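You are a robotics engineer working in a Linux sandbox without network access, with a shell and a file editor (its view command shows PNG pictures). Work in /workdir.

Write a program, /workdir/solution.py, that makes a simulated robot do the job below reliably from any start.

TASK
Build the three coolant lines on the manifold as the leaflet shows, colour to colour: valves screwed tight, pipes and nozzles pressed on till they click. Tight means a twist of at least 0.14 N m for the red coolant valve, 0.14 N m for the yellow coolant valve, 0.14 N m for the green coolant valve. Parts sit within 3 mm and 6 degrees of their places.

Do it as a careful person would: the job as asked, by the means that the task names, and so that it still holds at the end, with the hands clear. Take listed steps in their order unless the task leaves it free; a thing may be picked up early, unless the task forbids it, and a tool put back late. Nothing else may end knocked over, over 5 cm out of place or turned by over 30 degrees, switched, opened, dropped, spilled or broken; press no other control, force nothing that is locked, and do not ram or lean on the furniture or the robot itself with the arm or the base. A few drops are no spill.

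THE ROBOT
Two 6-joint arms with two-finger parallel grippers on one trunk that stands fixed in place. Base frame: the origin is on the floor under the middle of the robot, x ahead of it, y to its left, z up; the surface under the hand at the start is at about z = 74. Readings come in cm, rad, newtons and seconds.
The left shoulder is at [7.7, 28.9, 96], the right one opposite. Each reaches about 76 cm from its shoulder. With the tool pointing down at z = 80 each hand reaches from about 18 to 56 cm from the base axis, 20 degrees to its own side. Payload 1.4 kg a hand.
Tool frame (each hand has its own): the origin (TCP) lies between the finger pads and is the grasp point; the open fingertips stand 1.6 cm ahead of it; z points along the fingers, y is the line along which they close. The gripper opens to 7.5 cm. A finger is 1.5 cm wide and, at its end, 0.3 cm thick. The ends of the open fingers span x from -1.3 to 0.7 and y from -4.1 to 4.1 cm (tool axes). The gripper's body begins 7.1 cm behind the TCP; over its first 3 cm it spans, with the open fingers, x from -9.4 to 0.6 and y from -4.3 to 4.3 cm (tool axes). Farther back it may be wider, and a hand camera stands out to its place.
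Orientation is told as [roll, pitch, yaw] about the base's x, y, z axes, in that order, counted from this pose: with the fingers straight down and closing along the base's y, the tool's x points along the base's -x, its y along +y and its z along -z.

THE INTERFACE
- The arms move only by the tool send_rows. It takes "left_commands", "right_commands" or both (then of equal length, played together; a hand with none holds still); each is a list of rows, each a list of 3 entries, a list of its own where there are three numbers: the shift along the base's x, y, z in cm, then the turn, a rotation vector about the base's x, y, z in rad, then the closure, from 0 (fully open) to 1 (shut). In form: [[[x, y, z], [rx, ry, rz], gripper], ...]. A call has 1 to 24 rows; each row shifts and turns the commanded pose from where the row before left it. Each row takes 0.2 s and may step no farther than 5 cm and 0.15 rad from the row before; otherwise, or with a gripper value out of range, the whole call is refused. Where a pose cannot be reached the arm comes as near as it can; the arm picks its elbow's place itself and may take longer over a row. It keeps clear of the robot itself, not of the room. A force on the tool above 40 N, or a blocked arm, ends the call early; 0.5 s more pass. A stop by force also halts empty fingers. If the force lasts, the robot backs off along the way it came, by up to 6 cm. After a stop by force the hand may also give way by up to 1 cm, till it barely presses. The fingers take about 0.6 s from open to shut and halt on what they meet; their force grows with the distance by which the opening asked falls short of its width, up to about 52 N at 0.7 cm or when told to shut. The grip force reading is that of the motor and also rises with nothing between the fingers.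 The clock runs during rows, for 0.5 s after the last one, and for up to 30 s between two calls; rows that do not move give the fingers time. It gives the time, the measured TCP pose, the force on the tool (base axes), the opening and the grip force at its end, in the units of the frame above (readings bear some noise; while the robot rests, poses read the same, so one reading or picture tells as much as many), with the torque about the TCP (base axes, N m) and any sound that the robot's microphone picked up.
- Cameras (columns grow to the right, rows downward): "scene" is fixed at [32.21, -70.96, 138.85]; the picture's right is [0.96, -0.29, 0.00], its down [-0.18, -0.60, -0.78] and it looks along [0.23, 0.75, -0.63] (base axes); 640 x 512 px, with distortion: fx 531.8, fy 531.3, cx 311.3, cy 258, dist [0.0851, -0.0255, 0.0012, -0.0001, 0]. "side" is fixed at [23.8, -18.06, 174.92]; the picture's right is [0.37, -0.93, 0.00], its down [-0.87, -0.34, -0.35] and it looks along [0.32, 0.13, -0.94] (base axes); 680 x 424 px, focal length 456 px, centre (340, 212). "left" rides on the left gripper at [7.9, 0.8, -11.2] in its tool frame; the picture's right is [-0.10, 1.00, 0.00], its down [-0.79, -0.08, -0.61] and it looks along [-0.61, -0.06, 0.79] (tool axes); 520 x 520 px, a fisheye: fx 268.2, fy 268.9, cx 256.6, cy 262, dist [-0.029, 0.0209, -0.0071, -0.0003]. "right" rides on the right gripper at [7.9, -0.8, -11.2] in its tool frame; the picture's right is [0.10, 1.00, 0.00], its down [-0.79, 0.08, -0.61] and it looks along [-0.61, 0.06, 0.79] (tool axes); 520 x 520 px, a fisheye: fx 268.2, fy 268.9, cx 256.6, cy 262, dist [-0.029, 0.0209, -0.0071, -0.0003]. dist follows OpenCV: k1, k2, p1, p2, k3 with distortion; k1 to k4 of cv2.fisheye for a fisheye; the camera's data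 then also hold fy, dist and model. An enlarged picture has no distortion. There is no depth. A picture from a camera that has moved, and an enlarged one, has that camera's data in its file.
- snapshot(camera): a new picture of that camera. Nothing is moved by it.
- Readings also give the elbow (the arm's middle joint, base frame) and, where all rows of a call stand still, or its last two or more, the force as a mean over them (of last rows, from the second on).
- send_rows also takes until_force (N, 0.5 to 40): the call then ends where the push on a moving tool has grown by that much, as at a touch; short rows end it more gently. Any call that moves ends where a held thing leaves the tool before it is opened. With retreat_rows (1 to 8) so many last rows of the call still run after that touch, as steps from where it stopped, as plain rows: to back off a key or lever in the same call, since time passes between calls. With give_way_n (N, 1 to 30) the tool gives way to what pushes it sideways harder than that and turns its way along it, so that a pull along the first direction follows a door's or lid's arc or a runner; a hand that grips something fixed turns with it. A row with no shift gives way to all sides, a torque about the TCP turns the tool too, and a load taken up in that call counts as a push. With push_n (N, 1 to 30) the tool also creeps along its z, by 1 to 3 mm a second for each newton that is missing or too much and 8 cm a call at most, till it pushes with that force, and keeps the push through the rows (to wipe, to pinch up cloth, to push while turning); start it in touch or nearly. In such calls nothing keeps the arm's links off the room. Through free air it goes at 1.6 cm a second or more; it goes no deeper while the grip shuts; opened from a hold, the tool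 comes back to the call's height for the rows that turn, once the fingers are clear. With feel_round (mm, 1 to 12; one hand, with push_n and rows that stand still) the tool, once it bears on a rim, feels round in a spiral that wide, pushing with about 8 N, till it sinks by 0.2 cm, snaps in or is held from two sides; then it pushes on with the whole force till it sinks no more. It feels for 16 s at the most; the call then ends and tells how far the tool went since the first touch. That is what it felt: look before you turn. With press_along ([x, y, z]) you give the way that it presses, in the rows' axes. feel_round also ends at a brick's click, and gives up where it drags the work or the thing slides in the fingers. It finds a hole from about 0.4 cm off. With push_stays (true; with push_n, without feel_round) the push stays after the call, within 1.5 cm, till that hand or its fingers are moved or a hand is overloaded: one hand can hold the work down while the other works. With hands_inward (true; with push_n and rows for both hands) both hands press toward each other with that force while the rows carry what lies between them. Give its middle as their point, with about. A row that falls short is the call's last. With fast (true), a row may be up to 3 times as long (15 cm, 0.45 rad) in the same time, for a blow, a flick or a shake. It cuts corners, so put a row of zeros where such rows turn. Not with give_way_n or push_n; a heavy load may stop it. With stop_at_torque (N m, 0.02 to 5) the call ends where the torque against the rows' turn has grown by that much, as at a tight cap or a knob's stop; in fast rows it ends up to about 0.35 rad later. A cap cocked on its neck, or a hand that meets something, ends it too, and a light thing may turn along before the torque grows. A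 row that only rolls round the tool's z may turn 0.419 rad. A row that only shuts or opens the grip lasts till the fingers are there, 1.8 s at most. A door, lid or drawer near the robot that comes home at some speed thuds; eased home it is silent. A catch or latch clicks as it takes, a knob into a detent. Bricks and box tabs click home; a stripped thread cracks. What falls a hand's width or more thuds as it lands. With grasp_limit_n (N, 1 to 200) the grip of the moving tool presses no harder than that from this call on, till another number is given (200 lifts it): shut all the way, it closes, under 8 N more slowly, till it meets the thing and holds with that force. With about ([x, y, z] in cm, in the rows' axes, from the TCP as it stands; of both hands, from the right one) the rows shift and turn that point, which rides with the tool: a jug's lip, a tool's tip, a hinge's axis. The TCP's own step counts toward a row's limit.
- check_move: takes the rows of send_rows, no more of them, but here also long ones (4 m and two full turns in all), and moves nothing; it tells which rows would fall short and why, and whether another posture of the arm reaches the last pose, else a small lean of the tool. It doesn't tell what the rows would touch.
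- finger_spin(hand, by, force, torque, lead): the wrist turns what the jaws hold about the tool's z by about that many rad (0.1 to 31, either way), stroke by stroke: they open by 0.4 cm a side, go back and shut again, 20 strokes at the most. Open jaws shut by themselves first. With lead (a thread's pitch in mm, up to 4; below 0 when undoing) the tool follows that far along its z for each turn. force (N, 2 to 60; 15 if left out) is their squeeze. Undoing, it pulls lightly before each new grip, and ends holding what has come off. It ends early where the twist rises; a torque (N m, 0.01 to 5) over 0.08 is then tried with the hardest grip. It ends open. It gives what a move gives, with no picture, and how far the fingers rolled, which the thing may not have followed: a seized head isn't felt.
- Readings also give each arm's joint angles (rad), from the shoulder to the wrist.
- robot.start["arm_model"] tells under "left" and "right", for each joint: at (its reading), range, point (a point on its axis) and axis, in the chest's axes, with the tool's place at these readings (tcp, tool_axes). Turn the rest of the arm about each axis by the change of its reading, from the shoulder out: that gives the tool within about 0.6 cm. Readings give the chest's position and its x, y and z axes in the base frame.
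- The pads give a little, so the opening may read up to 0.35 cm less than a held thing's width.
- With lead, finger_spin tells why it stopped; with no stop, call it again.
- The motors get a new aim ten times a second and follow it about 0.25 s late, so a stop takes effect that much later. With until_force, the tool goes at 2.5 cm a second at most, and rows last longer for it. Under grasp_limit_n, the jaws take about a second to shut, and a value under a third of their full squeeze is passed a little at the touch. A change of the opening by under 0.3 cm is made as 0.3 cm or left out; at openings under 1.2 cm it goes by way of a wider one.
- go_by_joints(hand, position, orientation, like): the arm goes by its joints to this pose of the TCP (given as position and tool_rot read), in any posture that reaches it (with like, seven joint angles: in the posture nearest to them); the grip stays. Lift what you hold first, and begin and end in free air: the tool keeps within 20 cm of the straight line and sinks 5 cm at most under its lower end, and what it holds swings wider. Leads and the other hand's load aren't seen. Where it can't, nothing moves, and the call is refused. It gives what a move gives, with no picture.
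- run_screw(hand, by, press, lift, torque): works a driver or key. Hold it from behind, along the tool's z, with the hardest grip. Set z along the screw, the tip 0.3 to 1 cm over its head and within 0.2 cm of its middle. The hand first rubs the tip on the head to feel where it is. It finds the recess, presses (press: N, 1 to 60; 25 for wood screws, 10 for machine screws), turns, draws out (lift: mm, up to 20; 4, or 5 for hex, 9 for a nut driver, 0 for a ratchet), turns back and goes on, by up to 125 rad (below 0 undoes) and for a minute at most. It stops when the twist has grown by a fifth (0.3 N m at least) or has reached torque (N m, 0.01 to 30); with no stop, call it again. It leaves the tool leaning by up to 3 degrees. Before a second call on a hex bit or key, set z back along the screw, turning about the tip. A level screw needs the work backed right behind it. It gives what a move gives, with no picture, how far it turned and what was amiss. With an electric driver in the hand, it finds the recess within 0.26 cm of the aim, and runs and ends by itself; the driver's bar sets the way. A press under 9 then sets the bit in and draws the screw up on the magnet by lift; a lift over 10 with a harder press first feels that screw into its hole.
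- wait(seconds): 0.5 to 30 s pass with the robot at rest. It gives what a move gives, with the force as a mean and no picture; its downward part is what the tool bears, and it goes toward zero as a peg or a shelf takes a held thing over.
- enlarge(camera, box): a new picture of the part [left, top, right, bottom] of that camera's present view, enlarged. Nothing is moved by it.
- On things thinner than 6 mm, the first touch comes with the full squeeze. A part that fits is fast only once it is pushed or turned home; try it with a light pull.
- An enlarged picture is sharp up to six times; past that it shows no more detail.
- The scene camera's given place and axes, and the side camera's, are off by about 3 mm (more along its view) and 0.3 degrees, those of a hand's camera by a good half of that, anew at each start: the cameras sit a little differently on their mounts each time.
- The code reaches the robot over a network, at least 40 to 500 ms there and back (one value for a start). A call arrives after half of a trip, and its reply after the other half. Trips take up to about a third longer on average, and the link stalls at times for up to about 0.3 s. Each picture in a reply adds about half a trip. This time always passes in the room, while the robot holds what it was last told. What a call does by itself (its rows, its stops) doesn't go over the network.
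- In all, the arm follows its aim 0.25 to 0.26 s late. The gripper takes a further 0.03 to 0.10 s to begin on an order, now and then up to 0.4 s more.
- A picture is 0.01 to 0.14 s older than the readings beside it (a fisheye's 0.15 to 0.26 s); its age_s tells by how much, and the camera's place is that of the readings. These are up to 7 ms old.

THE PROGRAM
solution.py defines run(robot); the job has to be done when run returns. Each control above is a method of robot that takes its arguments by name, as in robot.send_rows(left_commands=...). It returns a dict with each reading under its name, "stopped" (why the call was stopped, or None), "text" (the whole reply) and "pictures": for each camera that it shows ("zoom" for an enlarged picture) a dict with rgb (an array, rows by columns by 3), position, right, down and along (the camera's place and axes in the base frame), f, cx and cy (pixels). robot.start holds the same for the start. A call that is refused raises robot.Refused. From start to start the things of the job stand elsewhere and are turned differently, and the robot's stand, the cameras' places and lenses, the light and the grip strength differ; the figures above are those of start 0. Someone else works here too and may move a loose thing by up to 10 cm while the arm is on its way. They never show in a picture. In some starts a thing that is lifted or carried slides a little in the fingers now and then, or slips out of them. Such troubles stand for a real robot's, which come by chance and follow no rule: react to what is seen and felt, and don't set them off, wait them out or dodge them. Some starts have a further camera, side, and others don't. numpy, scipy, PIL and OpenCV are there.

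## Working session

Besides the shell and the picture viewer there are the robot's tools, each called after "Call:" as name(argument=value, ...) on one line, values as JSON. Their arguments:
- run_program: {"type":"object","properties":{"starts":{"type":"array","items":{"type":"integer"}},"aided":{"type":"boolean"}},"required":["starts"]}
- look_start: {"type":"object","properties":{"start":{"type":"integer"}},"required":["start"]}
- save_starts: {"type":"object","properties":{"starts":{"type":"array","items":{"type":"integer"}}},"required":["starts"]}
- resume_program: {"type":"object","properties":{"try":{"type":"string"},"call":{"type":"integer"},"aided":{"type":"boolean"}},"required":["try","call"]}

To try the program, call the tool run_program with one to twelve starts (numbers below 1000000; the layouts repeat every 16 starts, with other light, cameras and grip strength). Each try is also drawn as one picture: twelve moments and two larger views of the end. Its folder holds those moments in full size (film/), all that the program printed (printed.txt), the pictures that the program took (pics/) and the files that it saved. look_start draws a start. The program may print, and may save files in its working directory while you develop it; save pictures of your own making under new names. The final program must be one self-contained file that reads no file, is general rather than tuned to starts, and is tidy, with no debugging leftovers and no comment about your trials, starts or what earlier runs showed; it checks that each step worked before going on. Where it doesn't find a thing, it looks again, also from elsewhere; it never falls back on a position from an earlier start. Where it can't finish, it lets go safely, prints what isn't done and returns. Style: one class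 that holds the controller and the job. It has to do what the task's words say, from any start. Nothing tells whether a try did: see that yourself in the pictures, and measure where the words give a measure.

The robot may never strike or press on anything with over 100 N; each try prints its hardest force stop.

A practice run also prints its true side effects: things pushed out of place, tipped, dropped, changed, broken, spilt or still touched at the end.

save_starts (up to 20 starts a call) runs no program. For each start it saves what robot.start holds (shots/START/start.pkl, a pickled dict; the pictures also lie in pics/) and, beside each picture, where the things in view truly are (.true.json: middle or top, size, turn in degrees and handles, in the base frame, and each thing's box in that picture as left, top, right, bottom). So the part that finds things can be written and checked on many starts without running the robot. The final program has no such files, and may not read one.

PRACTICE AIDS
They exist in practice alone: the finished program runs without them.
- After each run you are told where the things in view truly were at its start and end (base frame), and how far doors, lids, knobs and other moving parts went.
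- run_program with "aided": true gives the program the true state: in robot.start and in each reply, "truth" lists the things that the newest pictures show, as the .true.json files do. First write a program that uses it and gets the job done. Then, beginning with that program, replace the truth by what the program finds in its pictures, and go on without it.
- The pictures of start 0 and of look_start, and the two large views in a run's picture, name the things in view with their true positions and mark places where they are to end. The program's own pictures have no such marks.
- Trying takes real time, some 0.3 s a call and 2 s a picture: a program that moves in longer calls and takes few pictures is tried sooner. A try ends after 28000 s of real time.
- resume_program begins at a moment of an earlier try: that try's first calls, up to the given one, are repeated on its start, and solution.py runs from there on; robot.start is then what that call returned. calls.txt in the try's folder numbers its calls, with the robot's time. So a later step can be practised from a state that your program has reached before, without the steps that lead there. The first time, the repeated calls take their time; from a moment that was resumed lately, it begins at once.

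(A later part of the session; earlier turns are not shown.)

```bash
cd /workdir/dev/src; cat c_vision.py
```

```text
# ---------------------------------------------------------------- pictures

def given_pose(picture):
    u, _, v = np.linalg.svd(np.array([picture['right'], picture['down'], picture['along']]).T)
    return pose(u @ v, picture['position'])


def make_view(picture, frame, camera):
    return Record(camera=camera, frame=frame, image=np.float32(picture['rgb']),
                  focal=np.array([picture['f'], picture.get('fy', picture['f'])]),
                  centre=np.array([picture['cx'], picture['cy']]), model=picture.get('model'),
                  dist=picture.get('dist'), hidden=np.zeros(picture['rgb'].shape[:2], np.uint8))


def shrunk(view, factor):
    image = cv2.resize(view.image, None, fx=factor, fy=factor, interpolation=cv2.INTER_AREA)
    hidden = cv2.resize(view.hidden, image.shape[1::-1], interpolation=cv2.INTER_NEAREST)
    return Record(**{**vars(view), 'image': image, 'hidden': hidden, 'focal': view.focal * factor,
                     'centre': (view.centre + 0.5) * factor - 0.5})


def distortion(view, square):
    k = view.dist
    terms = k[:4] if view.model == 'fisheye' else (k[0], k[1], k[4], 0)
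    return 1 + square * (terms[0] + square * (terms[1] + square * (terms[2] + square * terms[3])))


def tangential(view, flat):
    x, y, (p, q) = flat[..., 0], flat[..., 1], view.dist[2:4]
    return np.stack([2 * p * x * y + q * (3 * x * x + y * y), p * (x * x + 3 * y * y) + 2 * q * x * y], -1)


def project(view, points):
    local = (points - view.frame[:3, 3]) @ view.frame[:3, :3]
    if view.model == 'fisheye':
        angle = np.minimum(np.arctan2(length(local[..., :2]), local[..., 2]), 1.6)[..., None]
        flat = unit(local[..., :2]) * angle * distortion(view, angle ** 2)
    else:
        flat = np.clip(local[..., :2] / np.maximum(local[..., 2:], 0.05), -8, 8)
        if view.model:
            flat = np.clip(flat, -1.2, 1.2)
            flat = flat * distortion(view, length(flat)[..., None] ** 2) + tangential(view, flat)
    return flat * view.focal + view.centre


def sight(view, pixels):
    """Unit rays through the pixels."""
    flat = seen = (pixels - view.centre) / view.focal
    for _ in range(6 if view.model else 0):
        skew = 0 if view.model == 'fisheye' else tangential(view, flat)
        flat = (seen - skew) / distortion(view, length(flat)[..., None] ** 2)
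    size = length(flat)[..., None]
    angle = size if view.model == 'fisheye' else np.arctan(size)
    return np.concatenate([unit(flat) * np.sin(angle), np.cos(angle)], -1) @ view.frame[:3, :3].T


def at_height(view, pixels, height):
    eye, rays = view.frame[:3, 3], sight(view, pixels)
    return eye + rays * (height - eye[2]) / np.minimum(rays[..., 2:], -1e-3)


def pixels_per_cm(view, point):
    ray = unit(point - view.frame[:3, 3])
    across = unit(np.cross(ray, view.frame[:3, 1]))
    steps = project(view, point + 0.1 * np.array([across, np.cross(ray, across)])) - project(view, point)
    return 10 * length(steps).mean()


def in_sight(view, pixels, covered=None, border=4):
    """Whether the pixels lie in the picture and are not covered (by the robot, if nothing is named)."""
    size = np.array(view.hidden.shape[::-1])
    inside = ((pixels >= border) & (pixels <= size - 1 - border)).all(-1)
    if view.model == 'fisheye':
        inside &= length((pixels - view.centre) / view.focal) < 0.97
    return inside & (sample(view.hidden if covered is None else covered, pixels) == 0)


def grown(layer, radius):
    width = 2 * int(np.clip(round(radius), 1, 25)) + 1
    return cv2.dilate(layer, cv2.getStructuringElement(cv2.MORPH_ELLIPSE, (width, width)))


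def sample(layer, pixels):
    spots = np.clip(np.rint(pixels), 0, np.array(layer.shape[1::-1]) - 1).astype(int)
    return layer[spots[..., 1], spots[..., 0]]


def fill(layer, pixels, value=1):
    hull = cv2.convexHull(np.float32(np.clip(pixels, -1e4, 1e4)))
    cv2.fillConvexPoly(layer, np.int32(np.rint(hull * 16)), value, shift=4)


def fill_ahead(view, layer, points):
    """Fills the outline of those points that lie ahead of the camera."""
    ahead = points[unit(points - view.frame[:3, 3]) @ view.frame[:3, 2] > 0.3]
    if len(ahead) > 2:
        fill(layer, project(view, ahead))


def tone(rgb, name):
    """How strongly colours show the named paint; shading changes the coloured ones but little."""
    r, g, b = rgb[..., 0], rgb[..., 1], rgb[..., 2]
    if name == 'red':
        return (r - np.maximum(g, b)) / (r + 8)
    if name == 'yellow':
        return (np.minimum(r, g) - b - np.maximum(0.6 * r - g, 0)) / (np.maximum(r, g) + 8)
    if name == 'green':
        return 1.3 * (g - np.maximum(r, b)) / (g + 8)
    if name == 'blue':
        return 2.5 * (b - r) / (b + r + 8)
    if name == 'white':
        return 0.6 * np.log(b + 20)
    return -0.6 * np.log((r + g) / 2 + 20)


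def paint_map(image, colour):
    """From 0 to 1, whether each pixel shows a part of this colour."""
    tones = tone(image, colour)
    table = np.clip(np.percentile(tones[::4, ::4], 80), 0.08, 0.3)
    level = {'red': 0.42, 'yellow': 0.25 + 0.75 * table, 'green': 0.27}[colour]
    return np.clip((tones - level) * 6 + 0.5, 0, 1)


def dark_map(image):
    """From 0 to 1, whether each pixel shows the dark grey of a pipe or a lever."""
    table = np.percentile(image[::4, ::4].reshape(-1, 3), 65, axis=0) + 1
    relative = image / table
    plain = np.clip(3 - 6 * np.ptp(relative, axis=-1) / (relative.max(-1) + 0.1), 0, 1)
    dark = np.clip((0.62 - relative[..., 0]) * 5 + 0.5, 0, 1)
    cool = np.clip((relative[..., 2] + 0.05) / (relative[..., 0] + 0.05) * 8 - 8, 0, 1)
    return dark * np.maximum(cool * plain, np.clip(2.5 - 10 * relative[..., 0], 0, 1))


def behind_fixtures(points, eye):
    way = eye - points + 1e-9
    covered = np.zeros(points.shape[:-1], bool)
    for low, high in FIXTURES:
        a, b = (np.add(low, 0.06) - points) / way, (np.subtract(high, 0.06) - points) / way
        enter, leave = np.minimum(a, b).max(-1), np.maximum(a, b).min(-1)
        covered |= (np.maximum(enter, 0) < leave) & (enter < 1)
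    return covered


def draw_part(view, shape, frame):
    """A picture of the numbers (from 1) of the part's pieces, and each piece's corners in it."""
    layer = np.zeros(view.hidden.shape, np.uint8)
    solids = [carry(frame, vertices) for _, vertices in shape.solids]
    outlines = [project(view, vertices) for vertices in solids]
    for i in np.argsort([-length(vertices.mean(0) - view.frame[:3, 3]) for vertices in solids]):
        fill(layer, outlines[i], int(i) + 1)
    return layer, solids, outlines


def silhouette(view, part, border):
    layer = np.uint8(draw_part(view, part.shape, part.frame)[0] > 0)
    return grown(layer, border * pixels_per_cm(view, middle(part))) if layer.any() else layer


def part_outline(view, part, covered):
    """Points where the part's paint ends as seen in the view: places, inward normals and tones."""
    layer, solids, outlines = draw_part(view, part.shape, part.frame)
    paints = np.array(['none'] + [paint for paint, _ in part.shape.solids])
    step = max(0.12 * pixels_per_cm(view, middle(part)), 2)
    found = []
    for i, (vertices, pixels) in enumerate(zip(solids, outlines)):
        hull = cv2.convexHull(np.float32(pixels), returnPoints=False)[:, 0]
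        hull = np.r_[hull, hull[0]]
        sides = np.diff(pixels[hull], axis=0)
        run = np.r_[0, np.cumsum(length(sides))]
        marks = np.arange(step / 2, min(run[-1], 400 * step), step)
        k = np.searchsorted(run, marks) - 1
        share = ((marks - run[k]) / (run[k + 1] - run[k]))[:, None]
        points = vertices[hull[k]] * (1 - share) + vertices[hull[k + 1]] * share
        spots, inward = project(view, points), unit(sides[k] @ [[0, 1], [-1, 0]])
        inward *= np.sign(np.sum((pixels.mean(0) - spots) * inward, 1))[:, None]
        inner, outer = (paints[sample(layer, spots + side * inward)] for side in (2, -2.5))
        paint = paints[i + 1]
        keep = (inner == paint) & ((outer == 'none') | (outer == 'grey') & (paint == 'own'))
        found.append((points[keep], inward[keep],
                      np.full(keep.sum(), part.colour if paint == 'own' else 'grey', 'U6')))
    points, inward, tones = (np.concatenate(column) for column in zip(*found))
    keep = in_sight(view, project(view, points), covered) & ~behind_fixtures(points, view.frame[:3, 3])
    return points[keep], inward[keep], tones[keep]


def fixture_outline(view, covered):
    """The fixtures' edges that the view shows: places, inward normals and tones."""
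    edges, eye = FIXED, view.frame[:3, 3]
    pixels, back = project(view, edges.points), unit(eye - edges.points)
    along = project(view, edges.points + 0.01 * np.cross(edges.inward, edges.faces)) - pixels
    inward = unit(along @ [[0, 1], [-1, 0]])
    inward *= np.sign(np.sum((project(view, edges.points + 0.01 * edges.inward) - pixels) * inward, 1))[:, None]
    keep = (np.sum(back * edges.faces, 1) > 0.15) & (~edges.rims | (np.sum(back * edges.inward, 1) > 0))
    keep &= in_sight(view, pixels, covered) & ~behind_fixtures(edges.points, eye)
    return edges.points[keep], inward[keep], edges.tones[keep]


def outlines_in(view, bodies, parts):
    """The outline of each body, less what the robot and the other parts cover."""
    eye = view.frame[:3, 3]
    covers = [(part, silhouette(view, part, 0.15)) for part in parts]
    result = []
    for body in bodies:
        covered = view.hidden * (body.holder != view.camera)
        for part, cover in covers:
            if body is FIXED or length(middle(part) - eye) < length(middle(body) - eye) - 1e-6:
                covered = covered | cover
        result.append(fixture_outline(view, covered) if body is FIXED else part_outline(view, body, covered))
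    return result


def match_edges(view, points, inward, tones, reach):
    """Seeks each edge along its normal. Gives its offset (px), whether it is there, and the
    offset's change per cm of the point's shift."""
    pixels, steps = project(view, points), np.arange(-reach - 4, reach + 4.1, 0.5)
    line = pixels[:, None] + steps[:, None] * inward[:, None]
    across = (inward @ [[0, 1], [-1, 0]])[:, None]
    colours = sum(cv2.remap(view.image, np.float32(line + side * across), None, cv2.INTER_LINEAR,
                            borderMode=cv2.BORDER_REPLICATE) for side in (-1, 0, 1)) / 3
    profile = np.zeros(line.shape[:2])
    for name in set(tones):
        profile[tones == name] = tone(colours[tones == name], name)
    slope = 2 * gaussian_filter1d(profile, 2.0, axis=1, order=1)
    peak = np.argmax(slope[:, 8:-8] * np.exp(-0.5 * (steps[8:-8] / reach) ** 2), axis=1) + 8
    rows = np.arange(len(peak))
    for _ in range(2):
        peak += np.sign(slope[rows, peak + 1] - slope[rows, peak - 1]).astype(int) * (
            np.maximum(slope[rows, peak + 1], slope[rows, peak - 1]) > slope[rows, peak])
    a, b, c = (slope[rows, peak + k] for k in (-1, 0, 1))
    there = (b >= np.maximum(a, c)) & (b > 0.018)
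    offset = steps[peak] + there * 0.25 * (a - c) / np.minimum(a - 2 * b + c, -1e-9)
    change = project(view, points[:, None] + 1e-3 * np.eye(3)) - pixels[:, None]
    return offset, there, np.sum(change * inward[:, None], -1) / 1e-3


def solve_robustly(rows, values, stiffness, pull):
    """Least squares that discounts outliers, with a Gaussian prior. Gives the step and its
    covariance. Neighbouring edge points err alike, so each counts for less."""
    step = np.zeros(rows.shape[1])
    for width in (8, 4, 2, 1.5, 1.5):
        weights = 0.25 / (1 + ((values - rows @ step) / width) ** 2)
        covariance = np.linalg.inv(rows.T @ (rows * weights[:, None]) + stiffness)
        step = covariance @ (rows.T @ (values * weights) + stiffness @ pull)
    return step, covariance


def middle(part):
    return carry(part.frame, Z * part.shape.length / 2)


def freedom(things, spread, pivot):
    """An unknown twist about the pivot that moves these views and parts together."""
    return Record(things=things, spread=spread, pivot=pivot, twist=np.zeros(6))


def adjust(views, bodies, freedoms, parts, reach):
    """Spends the freedoms on laying the bodies' outlines on the edges in the views, which are
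    sought up to reach (cm) away; blur may widen or narrow each outline a little. Leaves with each
    freedom its twist and the spread that is left, and with each body and view the count and the
    share of its edge points that were found."""
    blurs, size = np.eye(len(views) * len(bodies)), 6 * len(freedoms)
    stiffness = block_diag(*[np.linalg.inv(each.spread) for each in freedoms], blurs)
    for scale in (1, 0.6, 0.3, 0.1, 0.1):
        rows, values, (found, sought) = [stiffness[:0]], [[]], np.zeros((2, len(views), len(bodies)))
        for v, view in enumerate(views):
            for b, (points, inward, tones) in enumerate(outlines_in(view, bodies, parts)):
                if not len(points):
                    continue
                distance = np.median(length(points - view.frame[:3, 3]))
                pixels = int(np.clip(scale * reach * view.focal[0] / distance, 3, 30))
                offset, there, change = match_edges(view, points, inward, tones, pixels)
                noise = np.hypot(0.3 + 0.1 * (pixels - 3), 0.015 * length(change))
                row = [np.c_[change, np.cross(points - each.pivot, change)]
                       * (among(bodies[b], each.things) - among(view, each.things)) for each in freedoms]
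                row.append(np.tile(blurs[v * len(bodies) + b], (len(points), 1)))
                rows.append((np.hstack(row) / noise[:, None])[there])
                values.append((offset / noise)[there])
                found[v, b], sought[v, b] = np.sum(there & (np.abs(offset) < 2.5 * noise)), len(points)
        pull = -np.concatenate([each.twist for each in freedoms] + [0 * blurs[0]])
        steps, covariance = solve_robustly(np.vstack(rows), np.concatenate(values), stiffness, pull)
        for each, step in zip(freedoms, steps[:size].reshape(-1, 6)):
            for thing in each.things:
                thing.frame = moved(thing.frame, step, each.pivot)
            each.twist, each.pivot = each.twist + step, each.pivot + step[:3]
    for i, each in enumerate(freedoms):
        each.left = covariance[6 * i:6 * i + 6, 6 * i:6 * i + 6]
    for things, axis in ((bodies, 0), (views, 1)):
        for thing, count, total in zip(things, found.sum(axis), sought.sum(axis)):
            thing.found, thing.share = count, count / max(total, 25)


def rough_turn(view, parts, angle):
    """The rotation of the view, up to this angle, that lays the fixtures best on its edges."""
    points, inward, tones = outlines_in(view, [FIXED], parts)[0]
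    if len(points) < 40:
        return np.zeros(3)
    ticks = np.arange(-angle, angle, 2 / view.focal[0]) * view.focal[0]
    shifts = np.stack(np.meshgrid(ticks, ticks), -1).reshape(-1, 1, 2)
    pixels, blurred, scores = project(view, points), cv2.GaussianBlur(view.image, (0, 0), 1.3), 0
    for name in set(tones):
        layer, own = tone(blurred, name), tones == name
        inner, outer = (sample(layer, pixels[own] + shifts + side * inward[own]) for side in (2, -2))
        scores = scores + np.clip(inner - outer, -0.1, 0.25).sum(1)
    centre = np.median(pixels, axis=0)
    seen, expected = sight(view, centre + shifts[scores.argmax(), 0]), sight(view, centre)
    return np.cross(seen, expected)


def spread_of(shifts, turns):
    return np.diag(np.r_[np.broadcast_to(shifts, 3), np.broadcast_to(turns, 3)] ** 2)


def ring_maps(view, pixels):
    """For each port colour, its tone at the pixels; zero where they are out of sight."""
    colours = cv2.remap(view.image, np.float32(pixels), None, cv2.INTER_LINEAR)
    return {colour: np.float32(tone(colours, colour) * in_sight(view, pixels)) for colour in PORTS}


def find_ports(view, centre, size, height, headings):
    """Seeks the row of three coloured rings in a square of the level plane at this height. Gives
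    the score and the bench's pose."""
    step = 0.15
    ticks = np.arange(-size, size, step)
    x, y = np.meshgrid(centre[0] + ticks, centre[1] + ticks, indexing='ij')
    maps = ring_maps(view, project(view, np.stack([x, y, np.full_like(x, height)], -1)))
    offsets = np.arange(-17, 18) * step
    radius = np.hypot(*np.meshgrid(offsets, offsets))
    bands = [np.float32(np.abs(radius - r) < 0.25) for r in (1.53, 0.6, 2.25)]
    for colour, layer in maps.items():
        ring, hole, outside = (cv2.filter2D(layer, -1, band / band.sum()) for band in bands)
        maps[colour] = np.pad(cv2.dilate(ring - np.maximum(hole, outside), np.ones((3, 3))), 60)
    best = (0, None)
    for heading in headings:
        scores = []
        for colour, port in PORTS.items():
            i, j = 60 + np.rint(spin(Z, heading) @ port / step).astype(int)[:2]
            scores.append(maps[colour][i:i + len(ticks), j:j + len(ticks)])
        score = np.min(scores, axis=0) * 0.7 + np.sum(scores, axis=0) * 0.1
        spot = np.unravel_index(score.argmax(), score.shape)
        if score[spot] > best[0]:
            best = (score[spot], pose(spin(Z, heading), [x[spot], y[spot], height - PORT_HEIGHT]))
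    return best


def find_leaflet(views):
    """The pose of the leaflet: its white face is sought against what lies around it."""
    ends = np.roll(LEAFLET, -1, axis=0)
    border = np.vstack([np.linspace(a, b, 14)[1:-1] for a, b in zip(LEAFLET, ends)])
    inward = np.repeat(unit(np.roll(ends - LEAFLET, -1, axis=0)), 12, axis=0)
    layers = [cv2.GaussianBlur(tone(view.image, 'white'), (0, 0), 0.8) for view in views]
    best = np.array([18, 0, 0.0])
    for span, counts in (((6, 18, 18 * DEG), (13, 37, 15)), ((1, 1, 2.5 * DEG), (9, 9, 9))):
        grid = best + np.array(list(product(*[np.linspace(-s, s, n) for s, n in zip(span, counts)])))
        frames, scores = pose(spin(Z, grid[:, 2]), grid * [1, 1, 0]), 0
        for view, layer in zip(views, layers):
            inner, outer = (project(view, carry(frames, border + side * inward)) for side in (0.55, -0.55))
            contrast = np.clip(sample(layer, inner) - sample(layer, outer), -0.05, 0.15)
            scores = scores + np.sum(contrast * in_sight(view, inner) * in_sight(view, outer), 1)
        best = grid[scores.argmax()]
    return scores.max(), frames[scores.argmax()]


def lying(part, heading, slope=0.0, roll=0.0):
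    """The attitude of a part whose top points to the heading; a valve's lever is then level."""
    return spin(Z, heading) @ spin(Y, np.pi / 2 - slope - part.shape.slope) @ spin(Z, roll)


def centred(part, rotation, place):
    return pose(rotation, place - rotation[..., 2] * part.shape.length / 2)


def attitudes(part):
    """The ways in which the part can rest, each with the height of its middle."""
    valve, half = part.kind == 'valve', part.shape.length / 2
    ways = [(lying(part, heading, slope, roll), part.shape.height + half * abs(slope) * 0.7)
            for heading in np.arange(0, 360, 10 if half > 3 else 15) * DEG
            for slope in (0, 16 * DEG, -16 * DEG) for roll in ((0, np.pi) if valve else (0,))]
    for heading in np.arange(0, 360, 45 if valve else 360) * DEG:
        ways.append((spin(Z, heading), half + (0 if part.kind == 'nozzle' else 0.65)))
    if part.kind == 'nozzle':
        ways.append((spin(X, np.pi), half))
    return ways


def weigh(view, colour, unknown):
    """Marks where the view can't tell of this colour, and leaves with it the evidence for the
    colour and for dark paint: from -1 (not there) to 1 (there)."""
    view.unknown = unknown | view.hidden
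    view.evidence = [np.float32((2 * layer - 1) * (view.unknown == 0))
                     for layer in (paint_map(view.image, colour), dark_map(view.image))]


def stencils(view, part):
    """Weights for the evidence maps that add up to 1 if the picture shows just this part."""
    layer = draw_part(view, part.shape, part.frame)[0]
    own = np.uint8([False] + [paint == 'own' for paint, _ in part.shape.solids])[layer]
    whole, width, pipe = np.uint8(layer > 0), 0.3 * pixels_per_cm(view, middle(part)), part.kind == 'pipe'
    layers = [(2.0 * own - grown(own, width)) * (2 if pipe else 1),
              whole - own - 0.5 * pipe * (grown(whole, width) - whole)]
    total = sum(np.abs(layer).sum() for layer in layers) + 1e-9
    return [np.float32(layer / total) for layer in layers]


def likeness(view, part):
    """How like the part the view is, from -1 to 1, and the share of the part that it can tell of."""
    weights, axis = stencils(view, part), carry(part.frame, np.outer(part.shape.heights, Z))
    inside = in_sight(view, project(view, axis), 0 * view.hidden).mean()
    return inside * np.array([sum(np.sum(a * b) for a, b in zip(weights, view.evidence)),
                              sum(np.abs(a[view.unknown == 0]).sum() for a in weights)])


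def find_lever(views, valve):
    """Turns the valve about its axis so that its lever covers the most black in the views."""
    turns = np.arange(-180, 180, 10) * DEG
    frames = valve.frame @ pose(spin(Z, turns))
    scores = -0.05 * turns ** 2 - 9 * (carry(frames, [0, LEVER[1][1], 3])[:, 2] < -0.3)
    lever = np.array([False] + [paint == 'black' for paint, _ in valve.shape.solids])
    for view in views:
        view = shrunk(view, min(1, 14 / pixels_per_cm(view, middle(valve))))
        brightness = view.image.max(-1)
        black = np.clip((0.52 - brightness / np.median(brightness)) * 6 + 0.5, 0, 1)
        evidence = (2 * black * (1 - paint_map(view.image, valve.colour)) - 1) * (view.hidden == 0)
        evidence /= pixels_per_cm(view, middle(valve)) ** 2
        scores += [evidence[lever[draw_part(view, valve.shape, frame)[0]]].sum() for frame in frames]
    valve.frame = frames[scores.argmax()]


def placed(thing, frame):
    """A copy of the part or view at another pose."""
    return Record(**{**vars(thing), 'frame': frame})


def stains(view, least):
    """The middle pixels of the weighed colour's patches of at least this many cm2, largest first."""
    _, _, stats, centres = cv2.connectedComponentsWithStats(np.uint8(view.evidence[0] > 0))
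    found = []
    for area, centre in zip(stats[1:, 4], centres[1:]):
        point = at_height(view, centre, 1.5) if area > 5 else None
        if point is not None and box_distance(point * [1, 1, 0] - 2.5 * Z, *TABLE) < -0.5:
            found.append((area / pixels_per_cm(view, point) ** 2, centre))
    return [centre for area, centre in sorted(found, key=lambda stain: -stain[0]) if least < area < 35]


def likely_poses(view, part, pixel, count=4):
    """The best few resting poses of the part whose colour covers about this pixel."""
    factor = min(1, 8 / pixels_per_cm(view, at_height(view, pixel, 1.2)))
    small = shrunk(view, factor)
    pixel, slack, results = (pixel + 0.5) * factor - 0.5, 20, []
    evidence = [np.pad(cv2.resize(layer, None, fx=factor, fy=factor, interpolation=cv2.INTER_AREA), slack)
                for layer in view.evidence]
    for rotation, height in attitudes(part):
        anchor = rotation[:, 2] * (0.7 - part.shape.length / 2) * (part.kind == 'pipe')
        start = at_height(small, pixel, height + anchor[2])
        weights = stencils(small, placed(part, centred(part, rotation, start - anchor)))
        x, y, w, h = cv2.boundingRect(np.uint8((weights[0] != 0) | (weights[1] != 0)))
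        if not w:
            continue
        scores = sum(cv2.matchTemplate(layer[y:y + h + 2 * slack, x:x + w + 2 * slack],
                                       weight[y:y + h, x:x + w], cv2.TM_CCORR)
                     for layer, weight in zip(evidence, weights))
        _, score, _, spot = cv2.minMaxLoc(scores)
        place = at_height(small, pixel + spot - slack, height + anchor[2]) - anchor
        results.append((score, centred(part, rotation, place)))
    chosen = []
    for score, frame in sorted(results, key=lambda result: -result[0]):
        if score > 0.25 and len(chosen) < count and all(
                angle_between(frame[:3, 2], other[:3, 2]) > 25 * DEG for other in chosen):
            chosen.append(frame)
    return chosen


def fitted(views, part, frame, others):
    """A copy of the part, fitted to the views from this resting pose, with a score up to 1."""
    trial, views = placed(part, frame), [placed(view, view.frame) for view in views]
    spread = spread_of([0.5, 0.5, 0.25], [0.03, 0.03, 0.4] if abs(frame[2, 2]) > 0.9 else 0.15)
    slack = [freedom([view], spread_of(0.15, 1e-4), middle(trial)) for view in views[1:]]
    adjust(views, [trial], [freedom([trial], spread, middle(trial))] + slack, others, 0.45)
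    if part.kind == 'valve':
        find_lever(views, trial)
        adjust(views, [trial], [freedom([trial], spread, middle(trial))] + slack, others, 0.3)
    scores, shares = np.transpose([likeness(view, trial) for view in views])
    trial.score = (0.5 * np.max(scores / np.maximum(shares, 0.8)) + 0.3 * scores.sum() / max(shares.sum(), 0.8)
                   + 0.2 * trial.share)
    return trial
```

```bash
cd /workdir/dev/src; cat d_arm.py e_grips.py
```

```text
# ---------------------------------------------------------------- the arms
# Joint angles are counted alike for both arms: azimuth, shoulder, elbow, wrist pitch, wrist yaw
# and roll. With no roll, the hand's camera is on the side that faces the shoulder.

LINKS = (2.0, 26.4, 25.26, 7.4)
STRAIGHT_ELBOW = 0.24
TOOL = np.array([4.4, 0, 16.64])
LOWEST = np.array([-2.5, -1.53, 0.42, -1.53, -1.45, -2.05])
HIGHEST = np.array([2.5, 2.05, 3.05, 1.53, 1.45, 2.05])
DEAD_BAND = np.array([0.26, 0.9, 0.55, 0.52, 0.48, 0.4]) * DEG
STIFFNESS = np.array([80, 80, 80, 10, 10, 10]) * 100.0
ROW_GRAIN = np.repeat([0.01, 0.01 * DEG], 3)
PLAY = np.array([0.16, 0.05, 0.05, 0.06, 0.1, 0.08]) * DEG
FULL_OPENING = 7.5
ROBOT_BOXES = [((-40, -43, 72), (17, 43, 90)), ((-40, -14, 72), (12, 14, 160))]
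LOCAL_ERROR = spread_of(0.06, 0.15 * DEG)


def chain(root, joints):
    """Points on the six joints' axes, those axes, and the tool's pose."""
    azimuth, shoulder, elbow, pitch, yaw, roll = np.moveaxis(joints, -1, 0)
    base = root[:3, :3] @ spin(Z, azimuth)
    upper, fore, wrist = (base @ spin(Y, angle) for angle in (
        shoulder, shoulder + elbow - STRAIGHT_ELBOW, shoulder + elbow + pitch))
    tool = wrist @ spin(X, yaw) @ spin(Z, roll)
    ways = np.stack([base[..., 0], base[..., 0], upper[..., 2], fore[..., 2], wrist[..., 2], wrist[..., 2]], -2)
    points = root[:3, 3] + np.cumsum(ways * np.r_[0, LINKS, 0][:, None], -2)
    axes = np.stack([base[..., 2], base[..., 1], base[..., 1], base[..., 1], wrist[..., 0], tool[..., 2]], -2)
    return Record(points=points, axes=axes, tool=pose(tool, points[..., 5, :] + tool @ TOOL))


def solve_joints(root, tool):
    """The joint angles for a pose. Beyond reach, the elbow's angle runs on past straight."""
    local = inverse(root) @ tool
    wrist = carry(local, -TOOL)
    azimuth = np.arctan2(wrist[..., 1], wrist[..., 0])
    rest = spin(Z, -azimuth) @ local[..., :3, :3]
    pitch = wrapped(np.arctan2(rest[..., 0, 2], rest[..., 2, 2]) - 2.4) + 2.4
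    out = length(wrist[..., :2]) - LINKS[0] - LINKS[3] * np.sin(pitch)
    up = wrist[..., 2] - LINKS[3] * np.cos(pitch)
    cosine = (out ** 2 + up ** 2 - LINKS[1] ** 2 - LINKS[2] ** 2) / (2 * LINKS[1] * LINKS[2])
    bend = np.arccos(np.clip(cosine, -1, 1)) - np.maximum(cosine - 1, 0)
    shoulder = np.arctan2(out, up) - np.arctan2(LINKS[2] * np.sin(bend), LINKS[1] + LINKS[2] * np.cos(bend))
    elbow = bend + STRAIGHT_ELBOW
    return np.stack([azimuth, shoulder, elbow, pitch - shoulder - elbow, -np.arcsin(np.clip(rest[..., 1, 2], -1, 1)),
                     np.arctan2(rest[..., 1, 0], rest[..., 1, 1])], -1)


def leeway(joints):
    """How far the joints are from their nearest limit; below zero they are beyond it."""
    return np.minimum(joints - LOWEST, HIGHEST - joints).min(-1)


def jacobian(links):
    shifts = np.cross(links.axes, links.tool[..., None, :3, 3] - links.points)
    return np.swapaxes(np.concatenate([shifts, links.axes], -1), -1, -2)


def lead_for(links, force, point):
    """How far the soft joints' commands have to be ahead of them to exert this force at the point."""
    return np.sum(np.cross(point[..., None, :] - links.points, force) * links.axes, -1) / STIFFNESS


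def error_modes(links):
    """The twists of the hand from each cause of error, at its usual size: offsets of the joints,
    their sag under the hand's weight, and misplaced mounts at the base and at the tool."""
    joints, rotation = jacobian(links), links.tool[..., :3, :3]
    weight = carry(links.tool, [-4.4, 0, -12])[..., None, :] - links.points
    load = np.sum(np.cross(weight, -Z) * links.axes, -1)[..., None, :] / 30
    lever = np.swapaxes(np.cross(np.eye(3), links.tool[..., None, :3, 3] - links.points[..., :1, :]), -1, -2)
    none, same = np.zeros_like(rotation), np.zeros_like(rotation) + np.eye(3)
    base = np.block([[0.5 * same, 0.4 * DEG * lever], [none, 0.4 * DEG * same]])
    tool = np.block([[0.2 * rotation, none], [none, 0.3 * DEG * rotation]])
    sag = (joints * load)[..., 1:5] * np.array([0.7, 0.7, 2.5, 2.5]) * DEG
    return np.concatenate([joints * np.array([0.7, 1, 1, 2, 2, 2]) * DEG, sag, base, tool], -1)


def nearness(joints, others):
    return np.exp(-np.sum((joints[..., None, :] - others) ** 2, -1) / 0.4)


def new_errors():
    return Record(joints=np.zeros((0, 6)), modes=np.zeros((0, 22)), twists=np.zeros(0), noises=[],
                  inverse=np.zeros((0, 0)), weights=np.zeros(0))


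def learn_error(errors, joints, links, twist, noise):
    """Adds a sighting to the Gaussian process that tells how the hand lies off its readings."""
    errors.joints, errors.modes = np.vstack([errors.joints, joints]), np.vstack([errors.modes, error_modes(links)])
    errors.twists, errors.noises = np.r_[errors.twists, twist], errors.noises + [noise]
    local = np.kron(nearness(errors.joints, errors.joints), LOCAL_ERROR)
    errors.inverse = np.linalg.inv(errors.modes @ errors.modes.T + local + block_diag(*errors.noises))
    errors.weights = errors.inverse @ errors.twists


def hand_error(errors, joints, links):
    return (error_modes(links) @ (errors.modes.T @ errors.weights)
            + nearness(joints, errors.joints) @ errors.weights.reshape(-1, 6) @ LOCAL_ERROR)


def hand_spread(errors, joints, links):
    modes = error_modes(links)
    shared = modes @ errors.modes.T + np.kron(nearness(joints, errors.joints), LOCAL_ERROR)
    return modes @ modes.T + LOCAL_ERROR - shared @ errors.inverse @ shared.T


def hand_at(arm, joints):
    """Where the hand truly is at these joint angles."""
    links = chain(arm.root, joints)
    return moved(links.tool, hand_error(arm.errors, joints, links))


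def joints_for(arm, hand):
    """The joint angles that truly bring the hand to this pose."""
    joints = solve_joints(arm.root, hand)
    for _ in range(3):
        joints = solve_joints(arm.root, moved(hand, -hand_error(arm.errors, joints, chain(arm.root, joints))))
    return joints


def finger_balls():
    """Balls (x, y, z, radius) that fill the finger on the tool's +y side when it is shut."""
    balls = []
    for z in (1.45, 1.0, 0.5, 0, -0.7, -1.5, -2.4, -3.4, -4.4, -5.4, -6.3):
        radius = np.interp(z, (-6.2, -1.5, 1.45), (1.15, 0.45, 0.15))
        back = np.interp(z, (-6, -5.3, -4, -2, 0, 1.6), (-9.4, -8, -5.2, -3.2, -1.3, -0.2))
        count = 1 + int(np.ceil((0.7 - back - 2 * radius) / max(0.6, 1.8 * radius)))
        balls += [(x, radius, z, radius) for x in np.linspace(back + radius, 0.7 - radius, count)]
    return np.array(balls)


FINGER = finger_balls()
FINGERTIP = np.array([0.25, 0, 1.45])
PALM = np.array([(x, y, -8.3, 1.5) for x in (-8.2, -5.7, -3.1, -0.6) for y in (-3.2, -1.1, 1.1, 3.2)]
                + [(-4.4, 0, z, 3.5) for z in (-11.5, -14, -16.6, -19)]
                + [(x, 0, -12.5, 1.1) for x in (0, 1.7, 3.4, 5.1, 6.8)]
                + [(8.7, y, -12.2, 2.1) for y in (-0.6, 0.6)])
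PALM_FACE = np.array(list(product(np.linspace(-9.4, 0.7, 5), np.linspace(-4.5, 4.5, 9), (-6.9, -9, -12))))
HAND_HULL = np.array([(-1, 0, -2, 5), (-4.4, 0, -8, 7), (-4.4, 0, -15, 5), (6, 0, -12.3, 5)])


def hand_balls(opening):
    finger = FINGER + np.multiply.outer(opening, [0, 0.5, 0, 0])[..., None, :]
    return np.concatenate([finger, finger * [1, -1, 1, 1], np.broadcast_to(PALM, finger.shape[:-2] + PALM.shape)], -2)


def part_balls(part):
    balls = np.c_[np.outer(part.shape.heights, Z), part.shape.radii]
    lever = [(0, 1.7, z, 0.35) for z in (2.3, 3.0, 3.7)]
    return np.vstack([balls, lever]) if part.kind == 'valve' else balls


def carry_balls(frame, balls):
    points = carry(frame, balls[..., :3])
    return np.concatenate([points, np.broadcast_to(balls[..., 3:], points.shape[:-1] + (1,))], -1)


def part_balls_at(part):
    return carry_balls(part.frame, part_balls(part))


def link_balls(links):
    shoulder, elbow, wrist, swivel = (links.points[..., i, None, :] for i in (1, 2, 3, 4))
    points = np.concatenate([shoulder + (elbow - shoulder) * np.linspace(0.4, 1, 4)[:, None],
                             elbow + (wrist - elbow) * np.linspace(0.2, 1, 5)[:, None],
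                             swivel - links.axes[..., 4, None, :] * np.array([[2], [5]])], -2)
    radii = np.r_[[4.5] * 3, 5.5, [4.5] * 4, 5, 4.2, 4.2]
    return np.concatenate([points, np.broadcast_to(radii[:, None], points.shape[:-1] + (1,))], -1)


def part_distance(part, points):
    local = carry(inverse(part.frame), points)
    cells = np.stack([length(local[..., :2]), local[..., 2] + 4], -1) / MAP_STEP
    distance = sample(part.shape.map, cells)
    if part.kind == 'valve':
        distance = np.minimum(distance, box_distance(local, *LEVER))
        distance = np.minimum(distance, np.maximum(length(local[..., :2]) - 1.36, np.abs(local[..., 2] - 1.45) - 0.35))
    return distance


def leaflet_distance(frame, points):
    x, y, z = np.moveaxis(carry(inverse(frame), points), -1, 0)
    face = unit(LEAFLET[3] - LEAFLET[0])
    return np.max([z * face[0] - x * face[2], np.abs(y) - LEAFLET[1, 1], z - LEAFLET[2, 2],
                   x - LEAFLET_DEPTH], axis=0) - 0.5


def gap_to(balls, distance, low, high):
    """For each set of balls, its least gap to a thing that lies within the box, up to 3 cm."""
    near = np.ones(balls.shape[:-1], bool)
    for axis in range(3):
        near &= np.abs(balls[..., axis] - (low[axis] + high[axis]) / 2) < balls[..., 3] + 3 + (high[axis] - low[axis]) / 2
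    gaps = np.full(near.shape, 3.0)
    if near.any():
        gaps[near] = np.minimum(distance(balls[near][:, :3]) - balls[near][:, 3], 3)
    return gaps.min(-1)


def gap_to_part(balls, part):
    ends = carry(part.frame, [Z * 0, Z * part.shape.length])
    return gap_to(balls, partial(part_distance, part), ends.min(0) - 1.5, ends.max(0) + 1.5)


def gap_to_box(balls, low, high):
    return gap_to(balls, partial(box_distance, low=low, high=high), low, high)


def hidden_by(balls, eye, points):
    """Whether the balls lie in the way from the eye to each point."""
    ways, centres = unit(points - eye), balls[:, :3] - eye
    return (length(centres) ** 2 - (ways @ centres.T) ** 2 < balls[:, 3] ** 2).any(1)


def mask_balls(view, balls):
    """Marks as hidden what lies behind the balls."""
    ways = balls[:, :3] - view.frame[:3, 3]
    across = unit(np.cross(ways, view.frame[:3, 1]))
    rims = np.stack([across, np.cross(unit(ways), across), unit(ways)], 1)
    ahead = (unit(ways) @ view.frame[:3, 2] > 0.4) & (length(ways) > 1.5 * balls[:, 3])
    for ball, rim in zip(balls[ahead], rims[ahead]):
        fill(view.hidden, project(view, ball[:3] + circle(ball[3] + 0.25, 0, 12) @ rim))


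# ---------------------------------------------------------------- grips
# A grip is the tool's pose in the part's frame. Across the part it has a station (the height on
# the part), a slant (from the foot's direction to the fingers') and a depth (of the part's axis
# ahead of the TCP).

MOUNTING_GRIPS = {
    'valve': ((3.1, 3.5), (60, 52, 68, 75, 45)),
    'pipe': ((4.85, 2.85, 6.85), (70, 62, 78, 55, 86)),
    'nozzle': ((0.8,), (80, 72, 88, 64, 96)),
}
SLIDES = np.array([pose(spin(Y, angle * DEG), [x, 0, z]) for angle, x, z in
                   product(range(-45, 46, 15), np.arange(-1.5, 1.6, 0.5), np.arange(-1, 1.6, 0.5))])


def grip_across(station, slant, depth, roll):
    rotation = spin(Z, roll) @ spin(Y, np.pi - slant)
    return pose(rotation, np.multiply.outer(station, Z) - rotation[..., 2] * np.asarray(depth)[..., None])


def rolls_for(part, tilts):
    """Directions round the part to come from, with a cost: from above if it lies, any if it stands."""
    down = -part.frame[2, :3]
    if abs(down[2]) > 0.8:
        rolls = np.arange(0, 360, 15) * DEG
        costs = np.zeros(len(rolls))
    else:
        tilts = np.array(tilts) * DEG
        rolls, costs = np.arctan2(down[1], down[0]) + tilts, 3 * np.abs(tilts)
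    if part.kind == 'valve':
        costs = costs + 3 * np.minimum(np.abs(np.sin(rolls)), 0.2 + 0.5 * np.abs(np.cos(rolls)))
    return list(zip(rolls, costs))


def width_in(part, grips, margin):
    """The part's reach to either side of the jaws' middle, where fingers that are larger by the
    margin pass it."""
    x, y, z, radius = np.moveaxis(carry_balls(inverse(grips), part_balls(part)), -1, 0)
    reach = margin + 0.5 * radius
    passed = (x < 0.75 + reach) & (x > np.minimum(z, 1.6) * 0.9 - 1.5 - reach) & (z < 1.6 + reach)
    return np.array([np.max((y + radius) * passed, -1), np.max((radius - y) * passed, -1)])


def grips_from(part, choices):
    """Grips for rows of (station, slant, depth, roll, cost), each centred on the part's width."""
    station, slant, depth, roll, costs = np.transpose(choices)
    grips = grip_across(station, slant, depth, roll)
    least, (ahead, behind), most = (width_in(part, grips, margin) for margin in (-0.25, 0, 0.25))
    doubts = (most - least).sum(0)
    return Record(poses=shifted(grips, grips[:, :3, 1] * (ahead - behind)[:, None] / 2), widths=ahead + behind,
                  doubts=doubts, costs=costs + doubts)


def mounting_grips(part, mount_costs):
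    """Grips that the part can be mounted with, given the cost of that by station and slant."""
    return grips_from(part, [(station, slant * DEG, depth, roll, cost + extra + 0.8 * depth)
                             for (station, slant), cost in mount_costs.items()
                             for roll, extra in rolls_for(part, (0, -12, 12, -24, 24))
                             for depth in (0.2, 0.45, 0.7, 0.95)])


def moving_grips(part):
    """Any grips that the part can be moved with: across it or, if it is short, end to end."""
    top, half = part.shape.length, part.shape.length / 2
    stations = {'valve': (0.55, 1.5, 3.0, 3.6, top - 0.65), 'nozzle': (0.4, 0.8, half + 0.5, top - 0.5),
                'pipe': (0.7, 2.85, 4.85, top - 1.85, top - 0.65)}[part.kind]
    grips = grips_from(part, [(station, slant * DEG, depth, roll, extra + depth + abs(slant - 90) / 60
                               + 0.2 * abs(station - half))
                              for station in stations for slant in range(30, 151, 10) for depth in (0.3, 0.7, 1.05)
                              for roll, extra in rolls_for(part, (0, -12, 12, -24, 24, -36, 36))])
    both = [grips, Record(**{**vars(grips), 'poses': grips.poses @ pose(spin(Z, np.pi))})]
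    if top < 6:
        rotations = np.array([spin(Z, roll) @ spin(Y, np.pi / 2) @ spin(Z, side * np.pi / 2)
                              for roll, _ in rolls_for(part, range(-60, 61, 10)) for side in (-1, 1)])
        both += [Record(poses=pose(rotations, half * Z - depth * rotations[..., 2]),
                        widths=np.full(len(rotations), top), doubts=np.zeros(len(rotations)),
                        costs=np.full(len(rotations), 2.5 + depth))
                 for depth in (0.3, 0.7, 1.05)]
    return Record(**{key: np.concatenate([vars(each)[key] for each in both]) for key in vars(grips)})
```

```bash
cd /workdir/dev/src; sed -n 1,260p f_job.py
```

```text
# ---------------------------------------------------------------- the job

class CoolantLines:
    """Finds the things, steers both arms and builds the three lines."""

    def __init__(self, robot):
        self.robot = robot
        self.random = np.random.default_rng(1)
        self.bench = np.eye(4)
        self.leaflet = None
        self.lenses = {name: make_view(picture, given_pose(picture), name)
                       for name, picture in robot.start['pictures'].items()}
        self.parts = [Record(colour=colour, kind=kind, shape=shape, frame=None, holder=None, handy=False,
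                             in_port=False, mounted=False, moves=0, misses=0, score=0)
                      for (colour, kind), shape in SHAPES.items()]
        self.foreseen = []
        self.clicked = self.moving = False
        self.arms = {name: self.new_arm(name) for name in ('right', 'left')}
        self.fixed_cameras = [name for name in ('side', 'scene') if name in self.lenses]
        self.read(robot.start)

    def new_arm(self, name):
        start = self.robot.start
        base = pose(place=np.array(start['arm_model'][name]['point'][0]) * [1, 1, 0] + start['chest position'] * Z)
        tool = self.tool_reading(start, name)
        return Record(name=name, base=base, root=base, command=tool, adrift=False, sag=np.zeros(6), closure=0.0, held=None,
                      errors=new_errors(), mount=inverse(tool) @ self.lenses[name].frame, rest=None)

    # ------------------------------------------------------------ readings and moves

    @staticmethod
    def tool_reading(reply, name):
        rotation = Rotation.from_euler('xyz', reply[name + '_tool_rot']).as_matrix() @ np.diag([-1, 1, -1])
        return pose(rotation, reply[name + '_position'])

    def read(self, reply):
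        for name, arm in self.arms.items():
            arm.aim, arm.motors = solve_joints(arm.base, np.array([arm.command, self.tool_reading(reply, name)]))
            arm.joints = arm.motors - PLAY * np.clip((arm.aim - arm.sag - arm.motors) / DEAD_BAND, -1, 1)
            arm.hand = hand_at(arm, arm.joints)
            arm.opening = reply[name + '_grip_width']
            force = reply.get(name + '_mean force', reply[name + '_contact_force'])
            arm.load = (np.array([force, reply[name + '_ft_torque']]) @ self.bench[:3, :3]).ravel()
            if arm.held:
                arm.held.frame = arm.hand @ arm.grip
        self.clicked |= 'heard: snap' in reply.get('text', '')

    def send(self, arm, waypoints, free=False, **options):
        """Commands the arm through these joint angles. In free air, it learns by how much the joints
        stay behind beyond their friction. Tells whether the rows ran to their end."""
        aims, self.moving = self.rows_through(arm, waypoints), True
        for first in range(0, len(aims), 24):
            command, expected, rows = arm.command, arm.motors, []
            for aim in aims[first:first + 24]:
                step = twist_between(command, chain(arm.base, aim).tool)
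                step /= max(1, length(step[:3]) / 4.9, length(step[3:]) / 0.148)
                step = np.round(step / ROW_GRAIN) * ROW_GRAIN
                command = moved(command, step)
                expected = np.clip(expected, aim - arm.sag - DEAD_BAND, aim - arm.sag + DEAD_BAND)
                rows.append([step[:3].tolist(), step[3:].tolist(), arm.closure])
            reply = self.robot.send_rows(**{arm.name + '_commands': rows}, **options)
            reading, arm.command = self.tool_reading(reply, arm.name), command
            if reply['stopped'] or 'out of reach' in reply['text']:
                arm.command, arm.adrift = reading, True
            elif free:
                arm.sag = arm.sag + 0.8 * (expected - solve_joints(arm.base, reading))
            self.read(reply)
            if arm.held and (arm.opening < 0.3 or 'left the tool' in str(reply['stopped'])):
                arm.held.frame = arm.held.holder = arm.held = None
                ensure(False, 'it slipped out of the fingers')
            if reply['stopped']:
                return False
        return True

    def anchor(self, arm):
        """After a call that was cut short, sets the commanded pose to a known one again."""
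        if arm.adrift:
            reply = self.robot.wait(seconds=0.5)
            with suppress(self.robot.Refused):
                place, attitude, joints = (reply[f'{arm.name}_{key}'] for key in ('position', 'tool_rot', 'joint angles'))
                arm.command = self.tool_reading(reply, arm.name)
                reply = self.robot.go_by_joints(hand=arm.name, position=place, orientation=attitude, like=joints)
                arm.adrift, arm.sag = False, np.zeros(6)
            self.read(reply)

    @staticmethod
    def rows_through(arm, waypoints):
        """Joint angles from the present aim through the waypoints, in steps that a row may take."""
        aims, last = [], arm.aim
        for waypoint in waypoints:
            tools = chain(arm.base, np.linspace(last, waypoint, 41)).tool
            shifts = length(np.diff(tools[:, :3, 3], axis=0))
            turns = length(np.diff(tools[:, :3, :3], axis=0).reshape(-1, 9)) / np.sqrt(2)
            run = np.r_[0, np.cumsum(np.maximum(shifts / 4.5, turns / 0.135) + 1e-6)]
            shares = np.interp(np.linspace(0, run[-1], 1 + int(np.ceil(run[-1]))), run, np.linspace(0, 1, 41))
            aims += list(last + np.outer(shares[1:], waypoint - last))
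            last = waypoint
        return np.array(aims)

    def travel(self, arm, goal):
        """Takes the arm round the things to these joint angles. Tells whether it got there."""
        for _ in range(2):
            self.anchor(arm)
            route = self.route(arm, goal)
            if route is None:
                return False
            if self.send(arm, route + arm.sag, free=True):
                return True
        return False

    def follow(self, arm, hands, force=np.zeros(3), **options):
        """Leads the hand through these poses, each joint's command being ahead by its friction."""
        if options.get('free'):
            self.anchor(arm)
        path = np.vstack([arm.joints, joints_for(arm, np.array(hands))])
        lead, aims = arm.aim - arm.sag - arm.joints, []
        for k in range(1, len(path)):
            way = path[min(k + 2, len(path) - 1)] - path[k - 1]
            turning = (np.abs(way) > 0.05 * DEG) & (way * lead < 0.5 * DEAD_BAND * np.abs(way))
            lead = np.where(turning, np.sign(way) * (0.85 * DEAD_BAND + PLAY), lead)
            aims.append(path[k] + lead + arm.sag)
        links = chain(arm.root, path[1:])
        aims = aims + lead_for(links, force, links.tool[:, :3, 3])
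        return self.send(arm, np.clip(aims, LOWEST - [0, 0, 0.1, 0, 0, 0], HIGHEST), **options)

    def glide(self, arm, goal, step=1.5, **options):
        """Moves the hand straight to this pose, by this many cm a row."""
        twist = twist_between(arm.hand, goal)
        count = int(np.ceil(max(length(twist[:3]), 12 * length(twist[3:]), 1e-3) / step))
        return self.follow(arm, moved(arm.hand, np.outer(np.arange(1, count + 1) / count, twist)), **options)

    def settle(self, arm, goal, tolerance=0.08):
        """Brings the hand to this pose through free air. Tells whether it is there."""
        for _ in range(5):
            self.glide(arm, goal, free=True)
            miss = twist_between(arm.hand, goal)
            if length(miss[:3]) < tolerance and length(miss[3:]) < 0.1 * tolerance:
                break
        return length(miss[:3]) < 3 * tolerance

    def set_jaws(self, arm, opening):
        arm.closure = float(np.clip(1 - opening / FULL_OPENING, 0, 1))
        self.send(arm, [arm.aim])

    # ------------------------------------------------------------ free room

    def known_parts(self, *skipped):
        return [part for part in self.parts if part.frame is not None and not among(part, skipped)]

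    @staticmethod
    def arm_balls(arm, joints, opening=None, hands=None):
        hands = hand_at(arm, joints) if hands is None else hands
        balls = [link_balls(chain(arm.root, joints)),
                 carry_balls(hands, hand_balls(arm.opening if opening is None else opening))]
        return np.concatenate(balls, -2)

    def room(self, arm, balls, *skipped, floor=True, now=False):
        """For each set of balls, the gap to the nearest thing, up to 3 cm. Unless this is asked
        for now, the other arm counts as parked."""
        gaps = [np.min(balls[..., 2] - balls[..., 3], -1) + 0.3] * floor + [gap_to_box(balls, *box) for box in FIXTURES]
        gaps += [gap_to_part(balls, part) for part in self.known_parts(arm.held, *skipped) + self.foreseen]
        if self.leaflet is not None:
            box = carry(self.leaflet, corners(LEAFLET[0], [LEAFLET_DEPTH, *LEAFLET[2, 1:]]))
            gaps.append(gap_to(balls, partial(leaflet_distance, self.leaflet), box.min(0), box.max(0)))
        outer = carry_balls(self.bench, balls[..., 4 * floor:, :])
        gaps += [gap_to_box(outer, *box) for box in ROBOT_BOXES]
        for other in self.arms.values():
            if other is not arm:
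                links = chain(other.root, other.joints if now or other.rest is None else other.rest)
                hull = np.vstack([link_balls(links), carry_balls(links.tool, HAND_HULL)])
                gaps.append(gap_to(balls, lambda points: np.min(cdist(points, hull[:, :3]) - hull[:, 3], 1),
                                   hull[:, :3].min(0) - 7, hull[:, :3].max(0) + 7))
        return np.min(gaps, axis=0)

    def arm_room(self, arm, joints):
        """The gap round the arm and what it holds at each of these joint angles."""
        hands = hand_at(arm, joints)
        balls = self.arm_balls(arm, joints, hands=hands)
        if arm.held:
            balls = np.concatenate([balls, carry_balls(hands @ arm.grip, part_balls(arm.held))], -2)
        return self.room(arm, balls, now=True)

    def route(self, arm, goal):
        """Waypoints to the goal that keep clear of everything, or None."""
        ends = np.array([arm.joints, goal])
        hands, tight = hand_at(arm, ends), self.arm_room(arm, ends) - 0.25
        inward = unit((arm.root[:3, 3] - hands[:, :3, 3]) * [1, 1, 0])
        options = [ends[[0, 0, 1, 1]]]
        for spread in np.linspace(0.1, 1, 150):
            shifts = self.random.uniform(0, 25 * spread, (2, 2))
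            via = solve_joints(arm.root, shifted(hands, shifts[:, :1] * Z + shifts[:, 1:] * inward))
            via = np.clip(via + self.random.normal(0, 0.25 * spread ** 2, (2, 6)), LOWEST + 0.1, HIGHEST - 0.1)
            options.append(np.vstack([ends[0], via, ends[1]]))
        options.sort(key=lambda points: length(np.diff(points, axis=0) * [3, 3, 2, 1, 1, 0.5]).sum())
        for points in options:
            path = np.vstack([np.linspace(a, b, 2 + int(length((b - a) * [20, 20, 15, 8, 8, 5])))
                              for a, b in zip(points, points[1:])])
            places = chain(arm.root, path).tool[:, :3, 3]
            needed = np.min(tight + 0.2 * length(places[:, None] - places[[0, -1]]), 1)
            if (self.arm_room(arm, path) >= np.minimum(needed, 2.0)).all():
                return np.array([b for a, b in zip(points, points[1:]) if np.abs(b - a).max() > 1e-6] or [goal])
        return None

    # ------------------------------------------------------------ looking

    def lens(self, camera):
        """The camera's lens at its present pose."""
        lens = self.lenses[camera]
        if camera in self.arms:
            lens.frame = self.arms[camera].hand @ self.arms[camera].mount
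        return lens

    def picture(self, camera, point=None, radius=7.0):
        """A new view, enlarged round the point if one is given; None if that is out of sight."""
        if self.moving:
            self.read(self.robot.wait(seconds=0.5))
        self.moving, lens = False, self.lens(camera)
        if point is None:
            picture = self.robot.snapshot(camera=camera)['pictures'][camera]
        else:
            centre, size = project(lens, point), np.array(lens.hidden.shape[::-1])
            if not in_sight(lens, centre):
                return None
            half = np.clip(radius * pixels_per_cm(lens, point), size.min() / 12, size.min() / 3) * size / size.min()
            centre = np.clip(centre, half, size - half)
            box = np.rint(np.r_[centre - half, centre + half]).astype(int).tolist()
            picture = self.robot.enlarge(camera=camera, box=box)['pictures']['zoom']
        view = make_view(picture, lens.frame, camera)
        self.mask_robot(view)
        return view

    def mask_robot(self, view):
        if view.camera not in self.arms:
            fill_ahead(view, view.hidden, carry(inverse(self.bench), corners((0, -42, 74), (16, 42, 89))))
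        for arm in self.arms.values():
            balls = self.arm_balls(arm, arm.joints, hands=arm.hand)
            if view.camera == arm.name:
                balls = balls[-len(hand_balls(0)):-len(PALM)]
                fill_ahead(view, view.hidden, carry(arm.hand, PALM_FACE))
            mask_balls(view, balls)

    def printed_areas(self, view):
        """Where the view shows the parts' colours on other things: rings, labels, barb and leaflet."""
        layer = np.zeros_like(view.hidden)
        patches = [corners(*BARB)]
        for colour, port in PORTS.items():
            patches += [port + circle(1.85), corners((-2, port[1] - 1.5, 2.6), (-2, port[1] + 1.5, 3.75))]
        if self.leaflet is not None:
            face = [np.linspace(a + 0.05 * (b - a), b, 12) for a, b in zip(np.linspace(*LEAFLET[:2], 12),
                                                                           np.linspace(*LEAFLET[:1:-1], 12))]
            patches.append(carry(self.leaflet, np.vstack(face)))
        for points in patches:
            fill_ahead(view, layer, points)
        return grown(layer, 1)

    def measure(self, arm, views, bodies=(), freedoms=(), reach=0.5):
        """Fits the fixtures and these parts to the views and learns from it where the hand is."""
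        links, pivot = chain(arm.root, arm.joints), arm.hand[:3, 3]
```

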